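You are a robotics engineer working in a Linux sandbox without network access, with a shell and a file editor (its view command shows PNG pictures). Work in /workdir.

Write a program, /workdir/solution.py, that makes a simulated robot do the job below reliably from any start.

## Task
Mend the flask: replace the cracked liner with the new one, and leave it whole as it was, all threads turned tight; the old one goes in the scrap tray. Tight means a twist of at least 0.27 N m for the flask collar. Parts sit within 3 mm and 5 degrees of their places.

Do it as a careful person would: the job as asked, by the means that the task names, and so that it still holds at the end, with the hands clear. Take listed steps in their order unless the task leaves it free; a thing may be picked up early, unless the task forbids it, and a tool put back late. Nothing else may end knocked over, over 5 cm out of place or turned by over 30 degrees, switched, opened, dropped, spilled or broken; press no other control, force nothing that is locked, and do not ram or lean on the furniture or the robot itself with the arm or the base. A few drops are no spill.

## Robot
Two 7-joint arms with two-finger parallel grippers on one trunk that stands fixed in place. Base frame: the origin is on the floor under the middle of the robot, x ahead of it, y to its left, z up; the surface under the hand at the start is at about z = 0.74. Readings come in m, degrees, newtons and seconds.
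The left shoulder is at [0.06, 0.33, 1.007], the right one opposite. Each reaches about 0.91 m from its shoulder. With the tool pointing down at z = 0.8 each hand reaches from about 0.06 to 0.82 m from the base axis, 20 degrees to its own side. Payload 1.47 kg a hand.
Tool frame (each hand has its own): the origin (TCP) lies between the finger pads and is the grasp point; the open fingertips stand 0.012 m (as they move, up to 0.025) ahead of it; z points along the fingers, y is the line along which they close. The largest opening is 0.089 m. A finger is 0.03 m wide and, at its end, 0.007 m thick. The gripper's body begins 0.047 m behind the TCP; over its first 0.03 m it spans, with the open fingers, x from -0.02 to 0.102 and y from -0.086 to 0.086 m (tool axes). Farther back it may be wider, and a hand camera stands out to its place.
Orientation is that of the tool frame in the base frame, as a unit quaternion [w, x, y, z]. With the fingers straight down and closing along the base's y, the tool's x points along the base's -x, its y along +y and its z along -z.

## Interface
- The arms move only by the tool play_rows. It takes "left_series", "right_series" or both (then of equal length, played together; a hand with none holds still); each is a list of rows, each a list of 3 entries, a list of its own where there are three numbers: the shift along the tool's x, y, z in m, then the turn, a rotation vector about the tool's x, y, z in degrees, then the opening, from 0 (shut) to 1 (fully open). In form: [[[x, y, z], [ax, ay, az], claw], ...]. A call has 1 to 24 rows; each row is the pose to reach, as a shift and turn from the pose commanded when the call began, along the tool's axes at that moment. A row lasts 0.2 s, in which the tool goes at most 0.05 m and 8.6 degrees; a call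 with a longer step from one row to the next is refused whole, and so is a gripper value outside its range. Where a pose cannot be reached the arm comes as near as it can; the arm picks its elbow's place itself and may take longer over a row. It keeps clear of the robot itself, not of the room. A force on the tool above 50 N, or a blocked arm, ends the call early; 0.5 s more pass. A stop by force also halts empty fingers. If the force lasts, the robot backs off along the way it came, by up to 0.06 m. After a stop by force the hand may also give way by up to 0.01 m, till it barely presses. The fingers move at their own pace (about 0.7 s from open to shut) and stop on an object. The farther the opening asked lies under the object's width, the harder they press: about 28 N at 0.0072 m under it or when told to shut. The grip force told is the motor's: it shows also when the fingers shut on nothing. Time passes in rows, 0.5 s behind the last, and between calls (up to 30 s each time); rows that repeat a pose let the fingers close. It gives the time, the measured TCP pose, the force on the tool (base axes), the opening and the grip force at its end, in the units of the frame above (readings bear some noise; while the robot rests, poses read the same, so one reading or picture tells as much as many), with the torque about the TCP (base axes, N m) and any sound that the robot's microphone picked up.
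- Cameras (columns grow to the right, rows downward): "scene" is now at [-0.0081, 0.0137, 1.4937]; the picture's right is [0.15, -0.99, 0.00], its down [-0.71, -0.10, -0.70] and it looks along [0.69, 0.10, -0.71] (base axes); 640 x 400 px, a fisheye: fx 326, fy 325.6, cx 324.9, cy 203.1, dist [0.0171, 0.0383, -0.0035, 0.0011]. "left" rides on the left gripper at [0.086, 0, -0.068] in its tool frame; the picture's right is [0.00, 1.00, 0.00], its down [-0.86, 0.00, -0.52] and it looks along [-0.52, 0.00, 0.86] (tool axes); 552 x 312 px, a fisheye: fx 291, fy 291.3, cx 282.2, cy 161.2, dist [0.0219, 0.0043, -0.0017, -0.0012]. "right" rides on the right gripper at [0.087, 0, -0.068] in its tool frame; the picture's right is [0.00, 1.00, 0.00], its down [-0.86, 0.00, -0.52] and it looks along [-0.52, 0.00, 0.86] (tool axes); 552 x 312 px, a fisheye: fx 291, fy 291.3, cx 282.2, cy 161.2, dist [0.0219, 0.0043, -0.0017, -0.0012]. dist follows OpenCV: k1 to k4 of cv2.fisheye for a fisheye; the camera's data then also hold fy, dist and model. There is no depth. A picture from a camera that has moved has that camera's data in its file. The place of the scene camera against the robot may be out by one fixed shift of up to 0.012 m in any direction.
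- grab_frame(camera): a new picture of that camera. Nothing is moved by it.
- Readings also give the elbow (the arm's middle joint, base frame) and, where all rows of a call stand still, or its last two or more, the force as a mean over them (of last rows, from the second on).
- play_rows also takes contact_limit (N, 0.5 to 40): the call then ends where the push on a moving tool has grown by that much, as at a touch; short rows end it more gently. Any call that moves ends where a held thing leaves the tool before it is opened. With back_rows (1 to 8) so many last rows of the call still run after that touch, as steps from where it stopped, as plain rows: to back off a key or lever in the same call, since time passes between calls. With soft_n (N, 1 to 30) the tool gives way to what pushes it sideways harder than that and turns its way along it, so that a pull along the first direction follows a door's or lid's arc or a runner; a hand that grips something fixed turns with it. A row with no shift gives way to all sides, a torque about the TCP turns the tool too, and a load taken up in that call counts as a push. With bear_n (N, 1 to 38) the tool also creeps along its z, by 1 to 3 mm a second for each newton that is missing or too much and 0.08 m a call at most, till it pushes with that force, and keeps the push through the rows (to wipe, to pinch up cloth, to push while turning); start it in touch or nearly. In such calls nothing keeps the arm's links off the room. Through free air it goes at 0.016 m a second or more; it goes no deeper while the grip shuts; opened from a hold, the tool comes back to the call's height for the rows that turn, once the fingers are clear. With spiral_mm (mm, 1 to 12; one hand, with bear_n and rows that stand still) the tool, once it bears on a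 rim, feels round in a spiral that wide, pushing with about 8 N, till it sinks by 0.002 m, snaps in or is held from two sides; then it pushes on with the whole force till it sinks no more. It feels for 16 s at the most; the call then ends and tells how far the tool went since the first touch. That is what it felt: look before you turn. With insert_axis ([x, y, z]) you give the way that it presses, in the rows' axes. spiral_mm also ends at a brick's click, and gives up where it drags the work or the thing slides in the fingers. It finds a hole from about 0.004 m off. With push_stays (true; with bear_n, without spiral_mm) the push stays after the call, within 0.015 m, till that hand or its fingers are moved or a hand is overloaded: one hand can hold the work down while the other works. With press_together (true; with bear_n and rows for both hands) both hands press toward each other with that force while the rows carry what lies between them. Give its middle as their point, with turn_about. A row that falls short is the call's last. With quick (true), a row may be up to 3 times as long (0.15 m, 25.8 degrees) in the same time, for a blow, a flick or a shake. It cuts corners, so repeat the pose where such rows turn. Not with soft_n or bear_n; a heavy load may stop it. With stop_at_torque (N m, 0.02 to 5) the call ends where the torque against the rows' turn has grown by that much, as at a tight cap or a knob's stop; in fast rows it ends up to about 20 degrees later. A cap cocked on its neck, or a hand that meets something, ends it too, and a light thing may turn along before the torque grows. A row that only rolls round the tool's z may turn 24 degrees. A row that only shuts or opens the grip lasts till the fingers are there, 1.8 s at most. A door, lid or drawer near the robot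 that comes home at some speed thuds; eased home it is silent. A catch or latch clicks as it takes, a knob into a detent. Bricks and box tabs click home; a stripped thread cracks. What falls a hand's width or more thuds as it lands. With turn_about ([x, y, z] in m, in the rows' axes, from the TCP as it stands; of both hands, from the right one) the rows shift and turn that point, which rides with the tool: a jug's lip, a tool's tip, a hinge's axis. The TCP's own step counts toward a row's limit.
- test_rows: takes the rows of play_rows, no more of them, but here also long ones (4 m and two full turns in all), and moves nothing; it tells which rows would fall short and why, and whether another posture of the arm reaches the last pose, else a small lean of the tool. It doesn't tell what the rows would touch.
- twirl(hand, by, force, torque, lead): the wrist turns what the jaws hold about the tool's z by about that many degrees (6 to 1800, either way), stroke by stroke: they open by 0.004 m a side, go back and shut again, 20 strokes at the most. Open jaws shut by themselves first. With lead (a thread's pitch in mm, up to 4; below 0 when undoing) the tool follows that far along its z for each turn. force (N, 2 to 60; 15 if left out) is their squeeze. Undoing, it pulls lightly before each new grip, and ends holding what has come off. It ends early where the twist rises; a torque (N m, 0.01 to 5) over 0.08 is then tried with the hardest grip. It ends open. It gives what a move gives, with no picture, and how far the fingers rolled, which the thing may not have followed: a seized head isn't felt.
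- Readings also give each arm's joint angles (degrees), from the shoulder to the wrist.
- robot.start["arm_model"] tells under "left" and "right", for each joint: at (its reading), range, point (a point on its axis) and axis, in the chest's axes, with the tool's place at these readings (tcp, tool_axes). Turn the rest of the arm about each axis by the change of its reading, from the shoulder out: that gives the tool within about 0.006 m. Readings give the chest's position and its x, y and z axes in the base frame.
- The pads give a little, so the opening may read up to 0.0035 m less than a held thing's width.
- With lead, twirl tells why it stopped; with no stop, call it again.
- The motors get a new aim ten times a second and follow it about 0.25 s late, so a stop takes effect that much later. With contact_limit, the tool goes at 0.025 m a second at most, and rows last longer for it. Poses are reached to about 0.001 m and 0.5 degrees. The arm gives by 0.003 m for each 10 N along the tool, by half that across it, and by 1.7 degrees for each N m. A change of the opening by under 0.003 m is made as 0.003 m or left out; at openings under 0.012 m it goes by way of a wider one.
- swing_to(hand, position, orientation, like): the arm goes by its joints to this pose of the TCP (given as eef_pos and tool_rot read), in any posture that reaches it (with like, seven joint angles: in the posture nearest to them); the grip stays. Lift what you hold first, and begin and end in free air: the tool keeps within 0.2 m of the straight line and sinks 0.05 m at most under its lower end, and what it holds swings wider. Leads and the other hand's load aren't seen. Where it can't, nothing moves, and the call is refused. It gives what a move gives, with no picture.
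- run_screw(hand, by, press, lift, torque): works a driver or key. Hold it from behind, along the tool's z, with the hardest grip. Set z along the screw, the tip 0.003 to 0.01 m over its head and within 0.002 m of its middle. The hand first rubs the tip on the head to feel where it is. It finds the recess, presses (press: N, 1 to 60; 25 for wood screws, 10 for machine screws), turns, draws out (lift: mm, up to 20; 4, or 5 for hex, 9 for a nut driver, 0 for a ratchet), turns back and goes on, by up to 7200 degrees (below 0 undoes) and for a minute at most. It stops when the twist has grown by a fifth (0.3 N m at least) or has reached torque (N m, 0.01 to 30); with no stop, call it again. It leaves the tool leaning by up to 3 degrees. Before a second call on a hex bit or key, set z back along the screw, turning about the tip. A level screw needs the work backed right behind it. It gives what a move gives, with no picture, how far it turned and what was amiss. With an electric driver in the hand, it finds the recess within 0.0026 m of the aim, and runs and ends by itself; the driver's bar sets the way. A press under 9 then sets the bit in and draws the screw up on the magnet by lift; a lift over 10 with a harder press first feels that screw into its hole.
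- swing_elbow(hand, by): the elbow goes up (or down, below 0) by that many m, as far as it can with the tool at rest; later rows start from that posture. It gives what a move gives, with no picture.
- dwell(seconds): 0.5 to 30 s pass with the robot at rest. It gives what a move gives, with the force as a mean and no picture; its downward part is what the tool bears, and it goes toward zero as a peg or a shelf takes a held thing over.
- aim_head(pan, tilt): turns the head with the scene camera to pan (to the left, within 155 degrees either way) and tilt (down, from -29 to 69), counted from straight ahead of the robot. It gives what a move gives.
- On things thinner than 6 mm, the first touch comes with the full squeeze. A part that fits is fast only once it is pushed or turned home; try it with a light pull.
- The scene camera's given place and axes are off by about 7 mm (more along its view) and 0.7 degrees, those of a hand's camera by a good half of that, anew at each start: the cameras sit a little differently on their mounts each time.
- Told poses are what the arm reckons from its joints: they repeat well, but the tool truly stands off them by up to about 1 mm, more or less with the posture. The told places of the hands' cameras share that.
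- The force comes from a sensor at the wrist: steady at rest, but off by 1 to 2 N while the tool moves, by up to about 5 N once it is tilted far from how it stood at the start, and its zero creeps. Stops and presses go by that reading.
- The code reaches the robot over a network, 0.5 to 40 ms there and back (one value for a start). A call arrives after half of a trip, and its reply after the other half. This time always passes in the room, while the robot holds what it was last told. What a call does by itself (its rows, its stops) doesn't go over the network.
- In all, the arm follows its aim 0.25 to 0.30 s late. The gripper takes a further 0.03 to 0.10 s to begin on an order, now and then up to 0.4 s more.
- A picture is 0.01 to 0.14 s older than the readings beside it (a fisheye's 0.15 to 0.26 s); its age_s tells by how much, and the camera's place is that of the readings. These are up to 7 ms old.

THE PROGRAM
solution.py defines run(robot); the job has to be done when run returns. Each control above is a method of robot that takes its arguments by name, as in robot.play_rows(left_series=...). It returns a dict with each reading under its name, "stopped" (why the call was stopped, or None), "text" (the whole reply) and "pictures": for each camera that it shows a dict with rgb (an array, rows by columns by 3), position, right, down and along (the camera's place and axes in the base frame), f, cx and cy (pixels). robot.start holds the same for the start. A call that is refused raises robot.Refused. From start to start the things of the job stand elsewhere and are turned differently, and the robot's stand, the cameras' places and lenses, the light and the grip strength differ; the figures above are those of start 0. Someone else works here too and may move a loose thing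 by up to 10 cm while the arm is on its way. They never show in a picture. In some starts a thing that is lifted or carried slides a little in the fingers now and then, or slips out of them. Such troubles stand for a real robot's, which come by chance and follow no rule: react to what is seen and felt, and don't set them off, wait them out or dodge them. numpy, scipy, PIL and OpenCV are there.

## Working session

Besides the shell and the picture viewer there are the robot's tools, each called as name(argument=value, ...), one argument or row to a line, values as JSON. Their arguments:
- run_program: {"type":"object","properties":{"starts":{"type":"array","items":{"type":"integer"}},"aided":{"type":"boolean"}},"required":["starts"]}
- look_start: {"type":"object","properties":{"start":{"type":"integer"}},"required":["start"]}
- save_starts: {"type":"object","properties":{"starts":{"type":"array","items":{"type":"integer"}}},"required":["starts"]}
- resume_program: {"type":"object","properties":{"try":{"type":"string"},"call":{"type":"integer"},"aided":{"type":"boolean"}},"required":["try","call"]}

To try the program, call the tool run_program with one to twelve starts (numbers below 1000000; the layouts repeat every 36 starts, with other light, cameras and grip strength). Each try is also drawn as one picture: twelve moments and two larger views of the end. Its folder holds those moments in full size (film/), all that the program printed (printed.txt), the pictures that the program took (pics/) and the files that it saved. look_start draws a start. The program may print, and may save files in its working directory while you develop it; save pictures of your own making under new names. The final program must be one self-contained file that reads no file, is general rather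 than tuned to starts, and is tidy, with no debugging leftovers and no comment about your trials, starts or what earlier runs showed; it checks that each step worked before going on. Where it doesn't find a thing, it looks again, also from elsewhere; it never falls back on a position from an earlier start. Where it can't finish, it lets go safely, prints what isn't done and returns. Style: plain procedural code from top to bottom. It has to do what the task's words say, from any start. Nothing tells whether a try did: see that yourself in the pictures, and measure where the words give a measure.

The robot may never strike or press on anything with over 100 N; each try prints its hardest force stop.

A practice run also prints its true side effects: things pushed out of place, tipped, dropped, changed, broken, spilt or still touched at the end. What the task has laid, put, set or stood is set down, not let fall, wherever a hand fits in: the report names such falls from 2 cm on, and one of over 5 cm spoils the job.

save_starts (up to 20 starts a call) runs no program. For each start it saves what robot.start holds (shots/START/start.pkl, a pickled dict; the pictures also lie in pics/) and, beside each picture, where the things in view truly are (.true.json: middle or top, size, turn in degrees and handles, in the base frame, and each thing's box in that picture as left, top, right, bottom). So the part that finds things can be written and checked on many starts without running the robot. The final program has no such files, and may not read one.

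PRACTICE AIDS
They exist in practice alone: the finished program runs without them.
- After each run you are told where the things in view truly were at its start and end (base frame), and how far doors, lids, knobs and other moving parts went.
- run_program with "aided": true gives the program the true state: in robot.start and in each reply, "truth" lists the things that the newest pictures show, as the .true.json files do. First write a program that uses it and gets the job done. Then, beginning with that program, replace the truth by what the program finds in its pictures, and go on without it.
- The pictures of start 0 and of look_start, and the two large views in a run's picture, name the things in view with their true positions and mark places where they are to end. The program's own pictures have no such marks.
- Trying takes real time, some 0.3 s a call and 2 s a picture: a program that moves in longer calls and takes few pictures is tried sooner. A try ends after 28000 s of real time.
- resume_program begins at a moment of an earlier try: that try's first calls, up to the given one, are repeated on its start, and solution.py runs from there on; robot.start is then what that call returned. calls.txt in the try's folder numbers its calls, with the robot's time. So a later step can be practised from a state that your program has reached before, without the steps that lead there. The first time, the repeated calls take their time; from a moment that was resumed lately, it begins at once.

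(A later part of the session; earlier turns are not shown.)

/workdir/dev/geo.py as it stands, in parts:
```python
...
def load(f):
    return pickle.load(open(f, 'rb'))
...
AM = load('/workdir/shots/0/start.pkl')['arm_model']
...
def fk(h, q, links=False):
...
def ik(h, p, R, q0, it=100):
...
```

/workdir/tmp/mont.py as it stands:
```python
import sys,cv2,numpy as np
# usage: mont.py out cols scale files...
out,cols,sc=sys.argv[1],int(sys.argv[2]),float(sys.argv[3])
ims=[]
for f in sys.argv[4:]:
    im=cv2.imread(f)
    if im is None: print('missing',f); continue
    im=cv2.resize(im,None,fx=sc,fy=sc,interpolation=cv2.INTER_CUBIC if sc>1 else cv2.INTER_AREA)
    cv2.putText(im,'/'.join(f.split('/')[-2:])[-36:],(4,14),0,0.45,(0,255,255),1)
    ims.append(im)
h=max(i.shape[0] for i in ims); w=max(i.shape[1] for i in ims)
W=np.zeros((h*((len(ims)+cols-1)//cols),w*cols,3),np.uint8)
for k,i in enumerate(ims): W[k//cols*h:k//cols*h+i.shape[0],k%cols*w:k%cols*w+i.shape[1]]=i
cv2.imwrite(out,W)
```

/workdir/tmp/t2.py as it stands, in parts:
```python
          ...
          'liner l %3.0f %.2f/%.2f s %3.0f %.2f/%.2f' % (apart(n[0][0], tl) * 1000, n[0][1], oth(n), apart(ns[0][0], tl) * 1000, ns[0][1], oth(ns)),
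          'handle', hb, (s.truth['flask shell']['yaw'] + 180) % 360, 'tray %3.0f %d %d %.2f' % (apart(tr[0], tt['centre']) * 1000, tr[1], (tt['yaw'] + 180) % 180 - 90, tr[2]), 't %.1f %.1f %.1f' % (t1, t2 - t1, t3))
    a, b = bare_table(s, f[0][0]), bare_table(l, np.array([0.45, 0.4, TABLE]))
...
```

View /workdir/tmp/m.png

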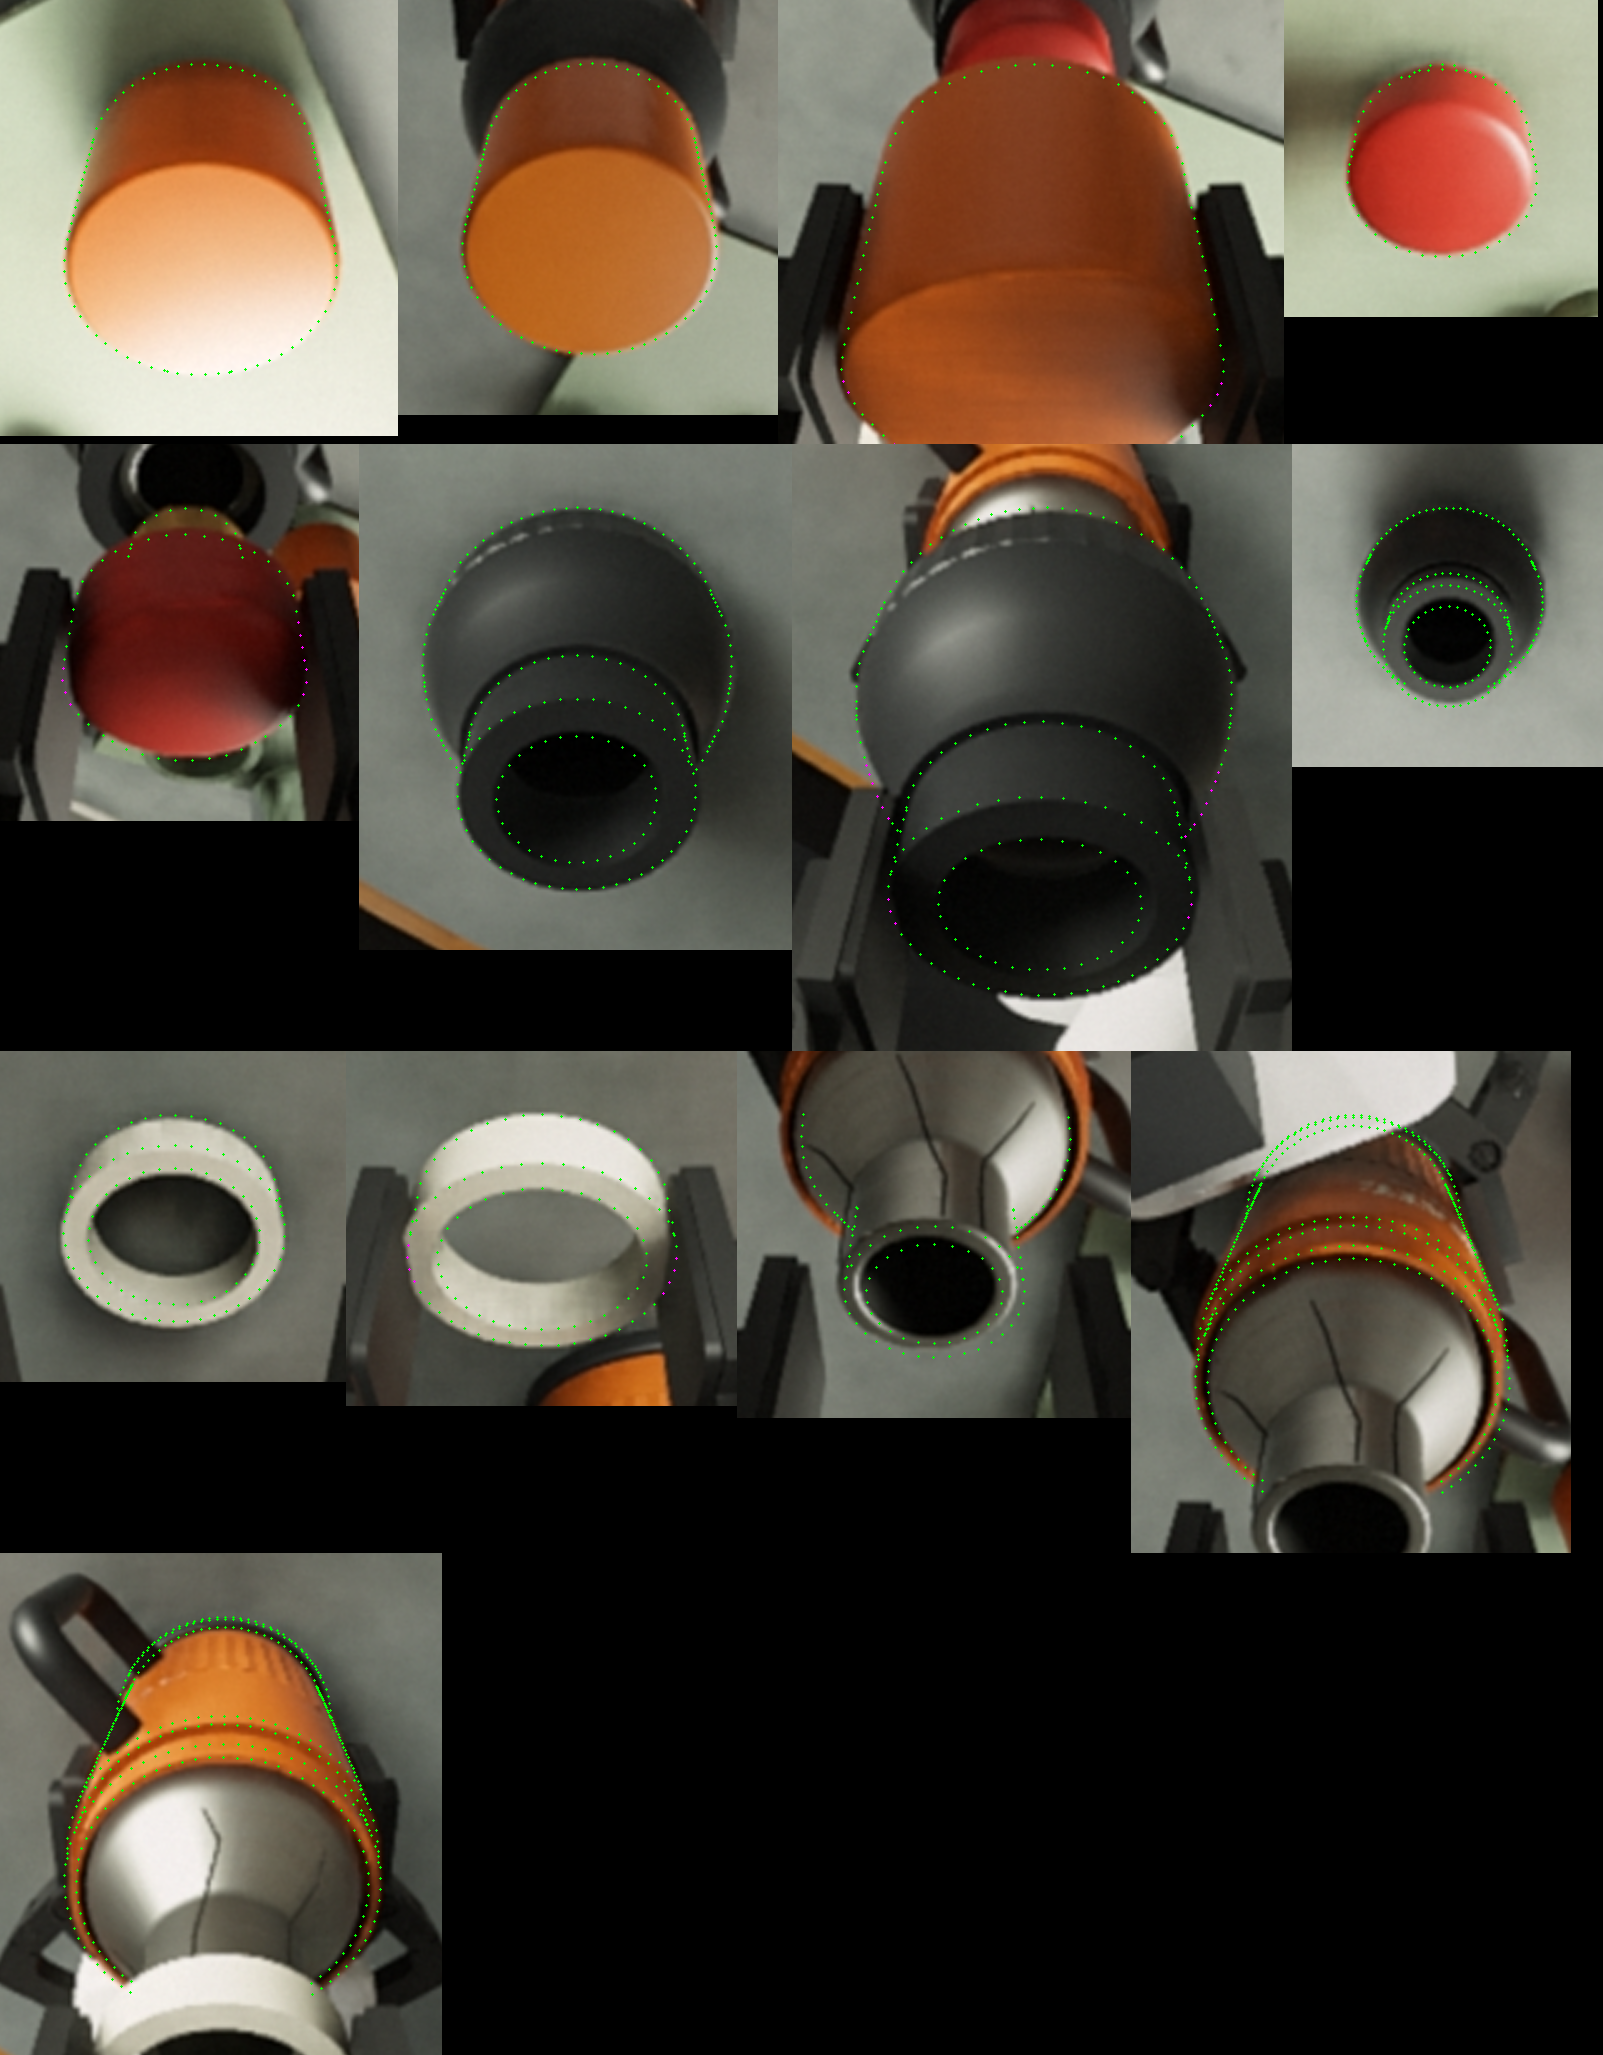

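```bash
cd /workdir && sed -i "s/tt\['centre'\]/tt['top']/" tmp/t2.py && python3 tmp/t2.py
```

```text
t0 flask  18 0.79/0.18 r   6 0.82/0.21 liner l   3 0.51/0.47 s  24 0.63/0.50 handle 78 79.0 tray  23 -6 -7 0.71 t 1.5 1.9 0.8
15 flask  11 0.86/0.18 r   3 0.84/0.26 liner l 272 0.39/0.36 s 181 0.49/0.32 handle 57 57.0 tray   6 27 26 0.65 t 1.4 1.9 0.8
t4 flask   9 0.77/0.23 r   4 0.79/0.17 liner l  83 0.45/0.35 s   6 0.59/0.44 handle 24 54.0 tray 882 0 15 0.57 t 1.5 1.9 0.8
51 flask  14 0.85/0.33 r   8 0.85/0.27 liner l 277 0.39/0.33 s 178 0.42/0.33 handle 57 57.0 tray  20 27 26 0.70 t 1.4 1.8 0.8
37 flask  10 0.83/0.17 r   2 0.88/0.33 liner l   7 0.61/0.50 s  12 0.45/0.39 handle 96 95.0 tray   9 9 10 0.52 t 1.4 1.9 0.8
38 flask   6 0.79/0.17 r   9 0.83/0.46 liner l   5 0.73/0.46 s  10 0.46/0.46 handle 120 119.0 tray   7 15 15 0.64 t 1.4 1.9 0.8
39 flask  11 0.84/0.14 r   3 0.90/0.16 liner l   5 0.51/0.41 s 217 0.45/0.44 handle 33 29.0 tray  10 -6 -7 0.75 t 1.5 1.9 0.8
41 flask  17 0.82/0.30 r   2 0.86/0.44 liner l   8 0.46/0.37 s 167 0.43/0.38 handle 108 110.0 tray  23 18 17 0.67 t 1.5 1.9 0.8
42 flask  17 0.75/0.31 r   5 0.87/0.30 liner l   6 0.56/0.36 s 290 0.41/0.35 handle 147 148.0 tray  21 12 13 0.68 t 1.5 1.9 0.8
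43 flask  10 0.81/0.20 r   6 0.75/0.10 liner l   2 0.53/0.38 s 253 0.42/0.40 handle 234 52.0 tray  13 24 24 0.71 t 1.5 1.8 0.8
44 flask  11 0.83/0.19 r   6 0.91/0.14 liner l   3 0.72/0.59 s  13 0.44/0.37 handle 60 60.0 tray   9 -27 -27 0.77 t 1.4 1.9 0.8
45 flask   8 0.83/0.27 r   5 0.87/0.29 liner l 120 0.49/0.46 s 266 0.46/0.44 handle 87 87.0 tray   8 9 8 0.55 t 1.4 1.9 0.8
46 flask  19 0.81/0.38 r   5 0.83/0.12 liner l   3 0.56/0.40 s  15 0.62/0.42 handle 54 54.0 tray  19 -9 -9 0.69 t 1.4 1.7 0.7
47 flask  12 0.81/0.15 r   2 0.79/0.14 liner l   6 0.60/0.58 s 306 0.45/0.43 handle 102 103.0 tray  15 -15 -16 0.73 t 1.3 1.7 0.7
48 flask   7 0.72/0.16 r  16 0.76/0.30 liner l   4 0.67/0.57 s  11 0.44/0.39 handle 87 86.0 tray  11 -27 -27 0.57 t 1.3 1.7 0.7
49 flask  24 0.76/0.16 r   4 0.73/0.36 liner l 113 0.49/0.46 s  21 0.56/0.46 handle 87 87.0 tray  25 33 32 0.66 t 1.3 1.8 0.7
```

View /workdir/tmp/m.png

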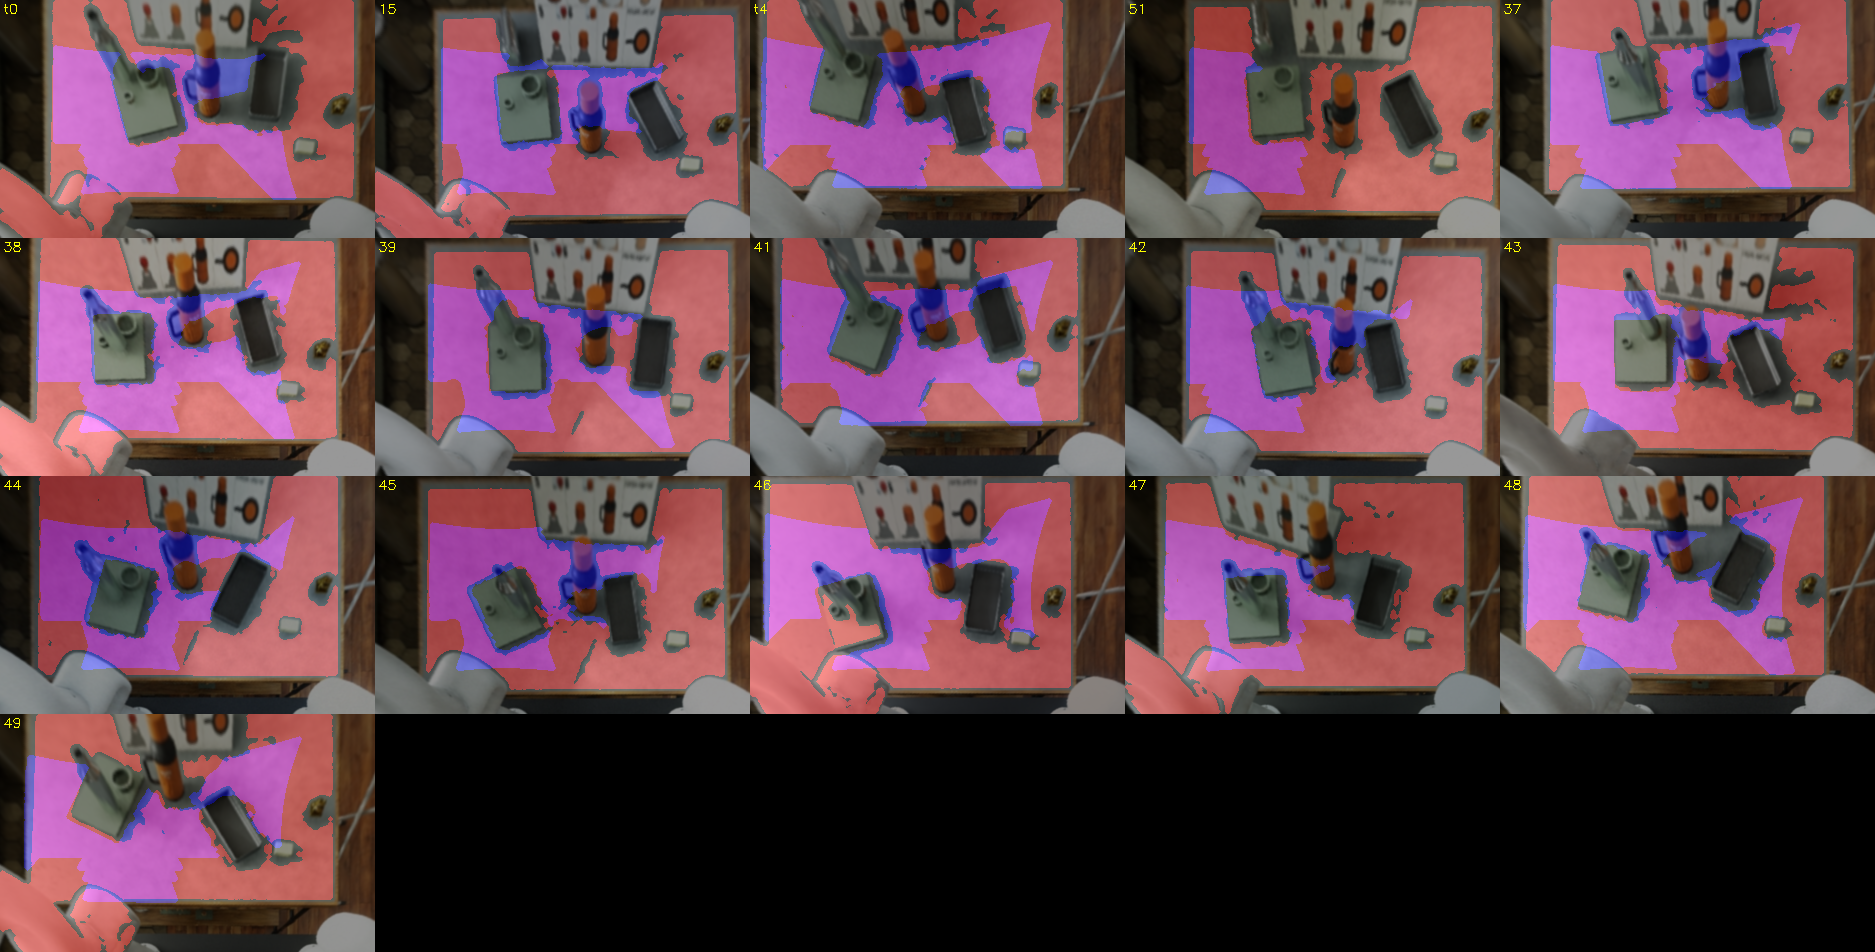

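```bash
cd /workdir && cat > tmp/t3.py <<'E'
import sys; sys.path.insert(0, '/workdir/dev')
from geo import *
import json
def frame(z, x):
    z = np.array(z, float); z /= np.linalg.norm(z); x = np.array(x, float); x = x - z * (x @ z); x /= np.linalg.norm(x)
    return np.column_stack([x, np.cross(z, x), z])
def hd(a): return np.array([np.cos(np.radians(a)), np.sin(np.radians(a)), 0])
q = [152.5, -77.8, -120.5, 137.0, 155.0, 73.0, 121.3]
p, R, pts, ax = fk('right', q, True); print(p, pts)
for s in range(36):
    T = {}
    for t in json.load(open('shots/%d/pics/000_scene.true.json' % s)) if False else []: pass
    import glob
    for f in glob.glob('shots/%d/pics/*.true.json' % s):
        j = json.load(open(f)); j = j.get('things', j) if isinstance(j, dict) else j
        for t in j: T.setdefault(t['name'], {}).update(t)
    sh = T['flask shell']; c = np.array(sh['centre']) + 0.022 * hd(sh['yaw']); h = (sh['yaw'] + 180) % 360
    rad = np.degrees(np.arctan2(c[1] + 0.33, c[0] - 0.06)) + 180
    az = max(rad, h + 100)
    out = []
    for so, z in ((0, .82), (0.08, .82), (0.11, .82), (0.11, .95), (0.15, .97), (0.2, 1.0)):
        P = np.array([c[0], c[1], z]) + so * hd(az)
        qq, e = ik('right', P, frame(-hd(az), [0, 0, 1]), q, 300)
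        out.append('%3.0f%s' % (qq[3], '!' if e > 1e-3 else ' '))
    tr = T['scrap tray']; nl = T.get('new liner', {}).get('centre'); b = T.get('flask board', {})
    print(s, c[:2].round(2), 'h %3d az %3d d %.2f' % (h, az, np.hypot(c[0] - .06, c[1] + .33)), ' '.join(out), 'tray', np.round(tr.get('top', tr.get('centre'))[:2], 2), int((tr['yaw'] + 180) % 180 - 90), 'liner', nl and np.round(nl[:2], 2), 'board', b and np.round(b['centre'][:2], 2))
E
python3 tmp/t3.py
```

```text
[0.4594 0.0803 0.8193] [[ 0.06   -0.33    1.007 ]
 [ 0.06   -0.33    1.007 ]
 [ 0.314  -0.4622  1.0689]
 [ 0.34   -0.4246  1.0429]
 [ 0.3117 -0.1281  0.8571]
 [ 0.3117 -0.1281  0.8571]
 [ 0.3445 -0.0159  0.8183]]
0 [0.6  0.06] h  79 az 215 d 0.67 116  133  139  145  153  162! tray [ 0.67 -0.16] -7 liner [0.71 0.39] board {}
1 [0.65 0.02] h  95 az 210 d 0.69 111  129  135  141  149! 158! tray [ 0.7  -0.14] 10 liner [0.68 0.31] board {}
2 [0.66 0.12] h 119 az 219 d 0.75  94  114  121  126  134  144! tray [ 0.67 -0.14] 15 liner [0.61 0.41] board {}
3 [0.58 0.03] h  29 az 214 d 0.63 124  140  146  152  160  169! tray [ 0.58 -0.19] -7 liner [0.69 0.38] board {}
4 [0.62 0.23] h  54 az 225 d 0.79  79! 106  113  118  127! 138! tray [0.59 0.04] 15 liner [0.82 0.53] board {}
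5 [0.66 0.15] h 110 az 218 d 0.76  91  112  119  124  133! 143! tray [ 0.7  -0.09] 17 liner [0.76 0.45] board {}
6 [0.55 0.01] h 148 az 248 d 0.60 118  129! 133! 139! 145! 149! tray [ 0.57 -0.15] 13 liner [0.67 0.31] board {}
7 [0.51 0.11] h  52 az 224 d 0.62 125  141  147  153  161  170! tray [ 0.53 -0.11] 24 liner [0.66 0.3 ] board {}
8 [0.63 0.14] h  60 az 219 d 0.74  99  119  125  131  139! 149! tray [ 0.57 -0.06] -27 liner [0.56 0.42] board {}
9 [0.54 0.05] h  87 az 218 d 0.61 129  144  150  157  164  173! tray [ 0.5 -0.1] 8 liner [0.5 0.3] board {}
10 [0.61 0.14] h  54 az 220 d 0.72 102  121  128  133  141! 151! tray [ 0.54 -0.02] -9 liner [0.5  0.48] board {}
11 [0.62 0.1 ] h 103 az 217 d 0.71 107  125  131  137  145! 155! tray [ 0.55 -0.11] -16 liner [0.5  0.37] board {}
12 [0.69 0.16] h  86 az 218 d 0.80  78  103  111  116  125! 136! tray [ 0.66 -0.06] -27 liner [0.6  0.41] board {}
13 [0.73 0.22] h  87 az 219 d 0.87  58!  84   94   99  109! 122! tray [ 0.57 -0.01] 32 liner [0.65 0.46] board {}
14 [0.62 0.  ] h  50 az 210 d 0.65 121  137  143  149  157  166! tray [ 0.59 -0.16] -7 liner [0.52 0.33] board {}
15 [0.49 0.03] h  57 az 220 d 0.56 138  153  158  166  173  179! tray [ 0.57 -0.22] 26 liner [0.89 0.34] board {}
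16 [0.58 0.2 ] h 134 az 234 d 0.74  94  113  120  124  132  141  tray [ 0.56 -0.02] -8 liner [0.56 0.39] board {}
17 [0.65 0.2 ] h 127 az 227 d 0.79  77! 103  111  115  124  134  tray [ 0.63 -0.02] 27 liner [0.63 0.43] board {}
18 [0.66 0.04] h  72 az 211 d 0.71 107  125  131  137  145! 155! tray [ 0.55 -0.13] 7 liner [0.56 0.31] board {}
19 [0.55 0.1 ] h  84 az 220 d 0.65 119  136  141  148  156  165! tray [ 0.58 -0.08] -14 liner [0.59 0.46] board [0.5  0.43]
20 [0.53 0.17] h  87 az 226 d 0.69 111  129  135  141  149! 158! tray [ 0.69 -0.08] 0 liner [0.6  0.39] board {}
21 [0.63 0.19] h 126 az 226 d 0.77  86  109  116  120  129  139  tray [0.7  0.02] -16 liner [0.75 0.47] board {}
22 [ 0.68 -0.06] h  95 az 203 d 0.68 114  131  137  143  151! 160! tray [ 0.6  -0.22] -3 liner [0.65 0.31] board {}
23 [0.62 0.04] h  91 az 213 d 0.67 115  132  138  144  152  161! tray [ 0.65 -0.17] 16 liner [0.7  0.33] board {}
24 [0.67 0.11] h 101 az 215 d 0.75  95  116  122  127  136! 146! tray [ 0.62 -0.06] -5 liner [0.7  0.48] board {}
25 [ 0.6  -0.01] h  92 az 210 d 0.63 125  141  146  153  160  169! tray [ 0.56 -0.17] 12 liner [0.54 0.31] board {}
26 [0.53 0.14] h 114 az 225 d 0.67 115  132  138  144  152  161! tray [ 0.54 -0.06] -22 liner [0.57 0.34] board {}
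27 [0.61 0.2 ] h  96 az 224 d 0.77  90  112  119  124  133! 143! tray [0.61 0.03] 15 liner [0.66 0.44] board [0.58 0.46]
28 [0.55 0.02] h  72 az 215 d 0.61 130  145  150  157  165  173! tray [ 0.62 -0.15] 18 liner [0.67 0.34] board {}
29 [0.69 0.14] h 114 az 217 d 0.79  84  107  114  119  128! 139! tray [ 0.63 -0.18] -3 liner [0.53 0.31] board [0.52 0.37]
30 [0.67 0.11] h 138 az 238 d 0.75  86  104  110  112  119  127  tray [ 0.68 -0.14] -1 liner [0.66 0.36] board {}
31 [0.69 0.16] h 139 az 239 d 0.80  72   93  100  102  110  118  tray [ 0.7  -0.07] 4 liner [0.74 0.39] board {}
32 [0.64 0.16] h  62 az 220 d 0.75  94  115  121  127  135! 145! tray [ 0.57 -0.1 ] -6 liner [0.6  0.41] board {}
33 [0.66 0.08] h  75 az 214 d 0.73 102  121  127  133  141! 151! tray [ 0.61 -0.1 ] -12 liner [0.56 0.37] board {}
34 [0.69 0.21] h  87 az 220 d 0.83  66!  95  104  109  118! 130! tray [ 0.67 -0.  ] -12 liner [0.7  0.45] board {}
35 [0.58 0.1 ] h  99 az 219 d 0.68 114  132  137  143  151  161! tray [ 0.56 -0.16] 13 liner [0.55 0.28] board {}
```

```bash
cd /workdir && cat >> dev/geo.py <<'E'
from scipy.optimize import least_squares
def ik2(h, p, R, q0, margin=3):
    lo, hi = np.array(AM[h]['range']).T; q0 = np.clip(np.array(q0, float), lo + margin + 1, hi - margin - 1)
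    def f(q):
        pp, RR = fk(h, q)
        return np.r_[(p - pp) * 1000, 300 * Rot.from_matrix(R @ RR.T).as_rotvec(), 0.003 * (q - q0)]
    s = least_squares(f, q0, bounds=(lo + margin, hi - margin))
    return s.x, np.linalg.norm(s.fun[:6])
def frame(z, x):
    z = np.array(z, float); z /= np.linalg.norm(z); x = np.array(x, float); x = x - z * (x @ z); x /= np.linalg.norm(x)
    return np.column_stack([x, np.cross(z, x), z])
def hd(a): return np.array([np.cos(np.radians(a)), np.sin(np.radians(a)), 0])
E
cat > tmp/t4.py <<'E'
import sys; sys.path.insert(0, '/workdir/dev')
from geo import *
q = [152.5, -77.8, -120.5, 137.0, 155.0, 73.0, 121.3]
for c, az in (((0.73, 0.22), 219), ((0.75, 0.28), 221), ((.62, .23), 225), ((.55, .01), 248), ((.49, .03), 220), ((.68, -.06), 203), ((.43, .1), 229), ((.38, .14), 235), ((.38, .05), 230)):
    for so, z in ((0, .82), (0.11, .82), (0.11, .97), (0.16, .97)):
        P = np.array([c[0], c[1], z]) + so * hd(az); R = frame(-hd(az), [0, 0, 1])
        qq, e = ik2('right', P, R, q); pts = fk('right', qq, True)[2]
        print(c, az, so, z, qq.round(0), round(e, 1), 'elbow', pts[3].round(2), 'wrist', pts[5].round(2))
E
python3 tmp/t4.py
```

```text
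(0.73, 0.22) 219 0 0.82 [ 172. -107.  -93.   72.  150.   28.  106.] 60.2 elbow [ 0.34 -0.32  0.92] wrist [ 0.55 -0.04  0.85]
(0.73, 0.22) 219 0.11 0.82 [ 170.  -81. -119.   93.  158.   48.  130.] 0.0 elbow [ 0.36 -0.33  1.03] wrist [ 0.49 -0.05  0.87]
(0.73, 0.22) 219 0.11 0.97 [ 160. -105.  -86.   97.  172.   38.   81.] 5.5 elbow [ 0.34 -0.38  0.93] wrist [ 0.5  -0.06  0.95]
(0.73, 0.22) 219 0.16 0.97 [ 151. -105.  -89.  111.  172.   43.   82.] 5.6 elbow [ 0.33 -0.42  0.93] wrist [ 0.46 -0.09  0.95]
(0.75, 0.28) 221 0 0.82 [ 172. -107.  -92.   74.  152.   27.  104.] 120.2 elbow [ 0.34 -0.32  0.92] wrist [ 0.54 -0.03  0.86]
(0.75, 0.28) 221 0.11 0.82 [ 172. -110.  -92.   77.  150.   30.  103.] 15.6 elbow [ 0.34 -0.32  0.9 ] wrist [ 0.52 -0.02  0.84]
(0.75, 0.28) 221 0.11 0.97 [172. -96. -89.  81. 172.  32.  92.] 5.2 elbow [ 0.36 -0.32  0.98] wrist [ 0.53 -0.01  0.97]
(0.75, 0.28) 221 0.16 0.97 [ 163. -107.  -84.   96.  172.   37.   78.] 5.3 elbow [ 0.34 -0.36  0.92] wrist [ 0.49 -0.04  0.95]
(0.62, 0.23) 225 0 0.82 [ 172. -112.  -92.   81.  150.   30.  100.] 11.7 elbow [ 0.34 -0.32  0.9 ] wrist [ 0.49 -0.01  0.84]
(0.62, 0.23) 225 0.11 0.82 [ 164.  -79. -118.  113.  156.   55.  128.] 0.0 elbow [ 0.35 -0.37  1.04] wrist [ 0.41 -0.06  0.87]
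(0.62, 0.23) 225 0.11 0.97 [152. -96. -93. 117. 172.  45.  91.] 5.5 elbow [ 0.34 -0.42  0.97] wrist [ 0.42 -0.08  0.96]
(0.62, 0.23) 225 0.16 0.97 [144. -95. -94. 128. 172.  48.  91.] 4.5 elbow [ 0.33 -0.46  0.98] wrist [ 0.39 -0.11  0.97]
(0.55, 0.01) 248 0 0.82 [ 140.  -72. -118.  119.  103.   33.  172.] 0.0 elbow [ 0.31 -0.48  1.07] wrist [ 0.47 -0.22  0.9 ]
(0.55, 0.01) 248 0.11 0.82 [ 115.  -79. -113.  134.   90.   24.  172.] 15.8 elbow [ 0.23 -0.57  1.05] wrist [ 0.41 -0.31  0.9 ]
(0.55, 0.01) 248 0.11 0.97 [112. -97. -88. 122. 155. -15. 111.] 0.0 elbow [ 0.22 -0.58  0.97] wrist [ 0.48 -0.35  1.  ]
(0.55, 0.01) 248 0.16 0.97 [104. -98. -89. 125. 158. -20. 107.] 0.0 elbow [ 0.18 -0.6   0.97] wrist [ 0.47 -0.39  0.99]
(0.49, 0.03) 220 0 0.82 [ 144.  -73. -121.  138.  151.   66.  127.] 0.0 elbow [ 0.32 -0.46  1.07] wrist [ 0.34 -0.18  0.87]
(0.49, 0.03) 220 0.11 0.82 [ 132.  -66. -128.  158.  141.   74.  128.] 0.0 elbow [ 0.28 -0.51  1.1 ] wrist [ 0.26 -0.25  0.87]
(0.49, 0.03) 220 0.11 0.97 [106. -75. -92. 165. 170.  52. 109.] 0.0 elbow [ 0.19 -0.59  1.08] wrist [ 0.26 -0.25  0.99]
(0.49, 0.03) 220 0.16 0.97 [ 92. -78. -92. 174. 167.  47. 107.] 0.0 elbow [ 0.12 -0.61  1.07] wrist [ 0.23 -0.29  0.99]
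(0.68, -0.06) 203 0 0.82 [ 144.  -75. -121.  115.  158.   58.  131.] 0.0 elbow [ 0.32 -0.46  1.06] wrist [ 0.48 -0.21  0.87]
(0.68, -0.06) 203 0.11 0.82 [ 131.  -70. -122.  138.  154.   69.  130.] 0.0 elbow [ 0.28 -0.51  1.08] wrist [ 0.37 -0.25  0.87]
(0.68, -0.06) 203 0.11 0.97 [ 111. -103.  -96.  142.  172.   51.   82.] 2.0 elbow [ 0.21 -0.58  0.94] wrist [ 0.38 -0.27  0.96]
(0.68, -0.06) 203 0.16 0.97 [104. -88. -96. 153. 172.  54.  96.] 0.0 elbow [ 0.18 -0.6   1.01] wrist [ 0.34 -0.29  0.98]
(0.43, 0.1) 229 0 0.82 [ 153.  -76. -120.  137.  151.   65.  125.] 0.0 elbow [ 0.34 -0.42  1.05] wrist [ 0.32 -0.13  0.86]
(0.43, 0.1) 229 0.11 0.82 [ 140.  -70. -127.  156.  142.   72.  125.] 0.0 elbow [ 0.31 -0.48  1.08] wrist [ 0.24 -0.21  0.86]
(0.43, 0.1) 229 0.11 0.97 [118. -75. -92. 164. 171.  54. 109.] 0.0 elbow [ 0.24 -0.56  1.08] wrist [ 0.25 -0.22  0.99]
(0.43, 0.1) 229 0.16 0.97 [104. -78. -92. 173. 168.  49. 107.] 0.0 elbow [ 0.18 -0.6   1.07] wrist [ 0.22 -0.25  0.99]
(0.38, 0.14) 235 0 0.82 [ 159.  -77. -120.  137.  151.   65.  123.] 0.0 elbow [ 0.35 -0.39  1.05] wrist [ 0.29 -0.1   0.86]
(0.38, 0.14) 235 0.11 0.82 [ 146.  -72. -127.  156.  141.   72.  123.] 0.0 elbow [ 0.32 -0.46  1.07] wrist [ 0.23 -0.19  0.86]
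(0.38, 0.14) 235 0.11 0.97 [125. -75. -92. 164. 171.  55. 109.] 0.0 elbow [ 0.27 -0.53  1.08] wrist [ 0.23 -0.19  0.99]
(0.38, 0.14) 235 0.16 0.97 [111. -78. -93. 173. 168.  50. 106.] 0.0 elbow [ 0.21 -0.58  1.07] wrist [ 0.21 -0.24  0.99]
(0.38, 0.05) 230 0 0.82 [ 145.  -72. -124.  150.  145.   69.  125.] 0.0 elbow [ 0.32 -0.46  1.07] wrist [ 0.27 -0.18  0.86]
(0.38, 0.05) 230 0.11 0.82 [ 135.  -63. -135.  167.  131.   76.  128.] 0.0 elbow [ 0.28 -0.5   1.11] wrist [ 0.2  -0.26  0.87]
(0.38, 0.05) 230 0.11 0.97 [ 97. -79. -93. 176. 166.  44. 106.] 0.0 elbow [ 0.15 -0.61  1.06] wrist [ 0.21 -0.27  0.99]
(0.38, 0.05) 230 0.16 0.97 [  59. -109. -159.  178.  172.   18.   28.] 5.6 elbow [-0.06 -0.57  0.87] wrist [ 0.15 -0.28  0.9 ]
```

```bash
cd /workdir && sed -i 's/^q = .*/q = [-27.5, 77.8, 59.5, 137.0, 155.0, 73.0, 121.3]/' tmp/t4.py && sed -i 's/((0, .82), (0.11, .82), (0.11, .97), (0.16, .97))/((0, .82), (0.10, .82), (0.10, .92))/' tmp/t4.py && python3 tmp/t4.py; python3 tmp/mont.py tmp/m.png 1 1 runs/018_start0/film.png
```

```text
(0.73, 0.22) 219 0 0.82 [ 15.  89.  57.  47. 155.  29. 143.] 0.0 elbow [ 0.33 -0.21  0.98] wrist [0.57 0.03 0.88]
(0.73, 0.22) 219 0.1 0.82 [ -8.  82.  61.  90. 158.  47. 131.] 0.0 elbow [ 0.36 -0.33  1.02] wrist [ 0.5  -0.04  0.87]
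(0.73, 0.22) 219 0.1 0.92 [-13.  73.  68.  95. 169.  42. 124.] 0.0 elbow [ 0.35 -0.35  1.07] wrist [ 0.5  -0.05  0.96]
(0.75, 0.28) 221 0 0.82 [ 38.  90.  16.  23. 172.  23. 172.] 34.5 elbow [ 0.28 -0.14  0.96] wrist [0.54 0.09 0.9 ]
(0.75, 0.28) 221 0.1 0.82 [  4.  85.  61.  72. 158.  39. 134.] 0.0 elbow [ 0.35 -0.26  1.01] wrist [0.52 0.01 0.87]
(0.75, 0.28) 221 0.1 0.92 [ -0.  77.  66.  77. 169.  35. 125.] 0.0 elbow [ 0.35 -0.28  1.05] wrist [0.53 0.01 0.96]
(0.62, 0.23) 225 0 0.82 [  1.  84.  61.  82. 157.  43. 132.] 0.0 elbow [ 0.35 -0.28  1.01] wrist [0.49 0.02 0.87]
(0.62, 0.23) 225 0.1 0.82 [-14.  79.  62. 110. 157.  54. 128.] 0.0 elbow [ 0.35 -0.36  1.04] wrist [ 0.42 -0.06  0.87]
(0.62, 0.23) 225 0.1 0.92 [-20.  71.  72. 115. 168.  49. 122.] 0.0 elbow [ 0.34 -0.38  1.09] wrist [ 0.42 -0.06  0.96]
(0.55, 0.01) 248 0 0.82 [-40.  72.  62. 119. 103.  33. 172.] 0.0 elbow [ 0.31 -0.48  1.07] wrist [ 0.47 -0.22  0.9 ]
(0.55, 0.01) 248 0.1 0.82 [-64.  80.  68. 133.  90.  23. 172.] 13.2 elbow [ 0.23 -0.57  1.04] wrist [ 0.42 -0.31  0.9 ]
(0.55, 0.01) 248 0.1 0.92 [-66. 104.  87. 120. 151. -15. 106.] 0.0 elbow [ 0.22 -0.57  0.93] wrist [ 0.49 -0.34  0.94]
(0.49, 0.03) 220 0 0.82 [-36.  73.  59. 138. 151.  66. 127.] 0.0 elbow [ 0.32 -0.46  1.07] wrist [ 0.34 -0.18  0.87]
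(0.49, 0.03) 220 0.1 0.82 [-47.  67.  53. 156. 143.  73. 127.] 0.0 elbow [ 0.28 -0.51  1.09] wrist [ 0.26 -0.24  0.87]
(0.49, 0.03) 220 0.1 0.92 [-65.  69.  77. 162. 159.  59. 118.] 0.0 elbow [ 0.22 -0.56  1.1 ] wrist [ 0.27 -0.24  0.96]
(0.68, -0.06) 203 0 0.82 [-36.  75.  59. 115. 158.  58. 131.] 0.0 elbow [ 0.32 -0.46  1.06] wrist [ 0.48 -0.21  0.87]
(0.68, -0.06) 203 0.1 0.82 [-48.  70.  58. 136. 154.  68. 130.] 0.0 elbow [ 0.28 -0.51  1.08] wrist [ 0.38 -0.25  0.87]
(0.68, -0.06) 203 0.1 0.92 [-59.  67.  75. 141. 167.  59. 122.] 0.0 elbow [ 0.24 -0.54  1.11] wrist [ 0.39 -0.25  0.96]
(0.43, 0.1) 229 0 0.82 [-27.  76.  60. 137. 151.  65. 125.] 0.0 elbow [ 0.34 -0.42  1.05] wrist [ 0.32 -0.13  0.86]
(0.43, 0.1) 229 0.1 0.82 [-38.  70.  54. 155. 143.  72. 125.] 0.0 elbow [ 0.31 -0.47  1.08] wrist [ 0.25 -0.2   0.86]
(0.43, 0.1) 229 0.1 0.92 [-54.  70.  77. 161. 160.  60. 117.] 0.0 elbow [ 0.26 -0.53  1.1 ] wrist [ 0.25 -0.21  0.95]
(0.38, 0.14) 235 0 0.82 [-21.  77.  60. 137. 151.  65. 123.] 0.0 elbow [ 0.35 -0.39  1.05] wrist [ 0.29 -0.1   0.86]
(0.38, 0.14) 235 0.1 0.82 [-33.  72.  54. 154. 143.  71. 123.] 0.0 elbow [ 0.33 -0.45  1.07] wrist [ 0.23 -0.18  0.86]
(0.38, 0.14) 235 0.1 0.92 [-47.  71.  77. 161. 160.  60. 116.] 0.0 elbow [ 0.29 -0.5   1.09] wrist [ 0.24 -0.18  0.95]
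(0.38, 0.05) 230 0 0.82 [-35.  72.  56. 150. 145.  69. 125.] 0.0 elbow [ 0.32 -0.46  1.07] wrist [ 0.27 -0.18  0.86]
(0.38, 0.05) 230 0.1 0.82 [-45.  64.  46. 165. 132.  76. 127.] 0.0 elbow [ 0.28 -0.5   1.1 ] wrist [ 0.2  -0.25  0.87]
(0.38, 0.05) 230 0.1 0.92 [-72.  69.  76. 173. 152.  55. 118.] 0.0 elbow [ 0.19 -0.58  1.1 ] wrist [ 0.21 -0.26  0.96]
```

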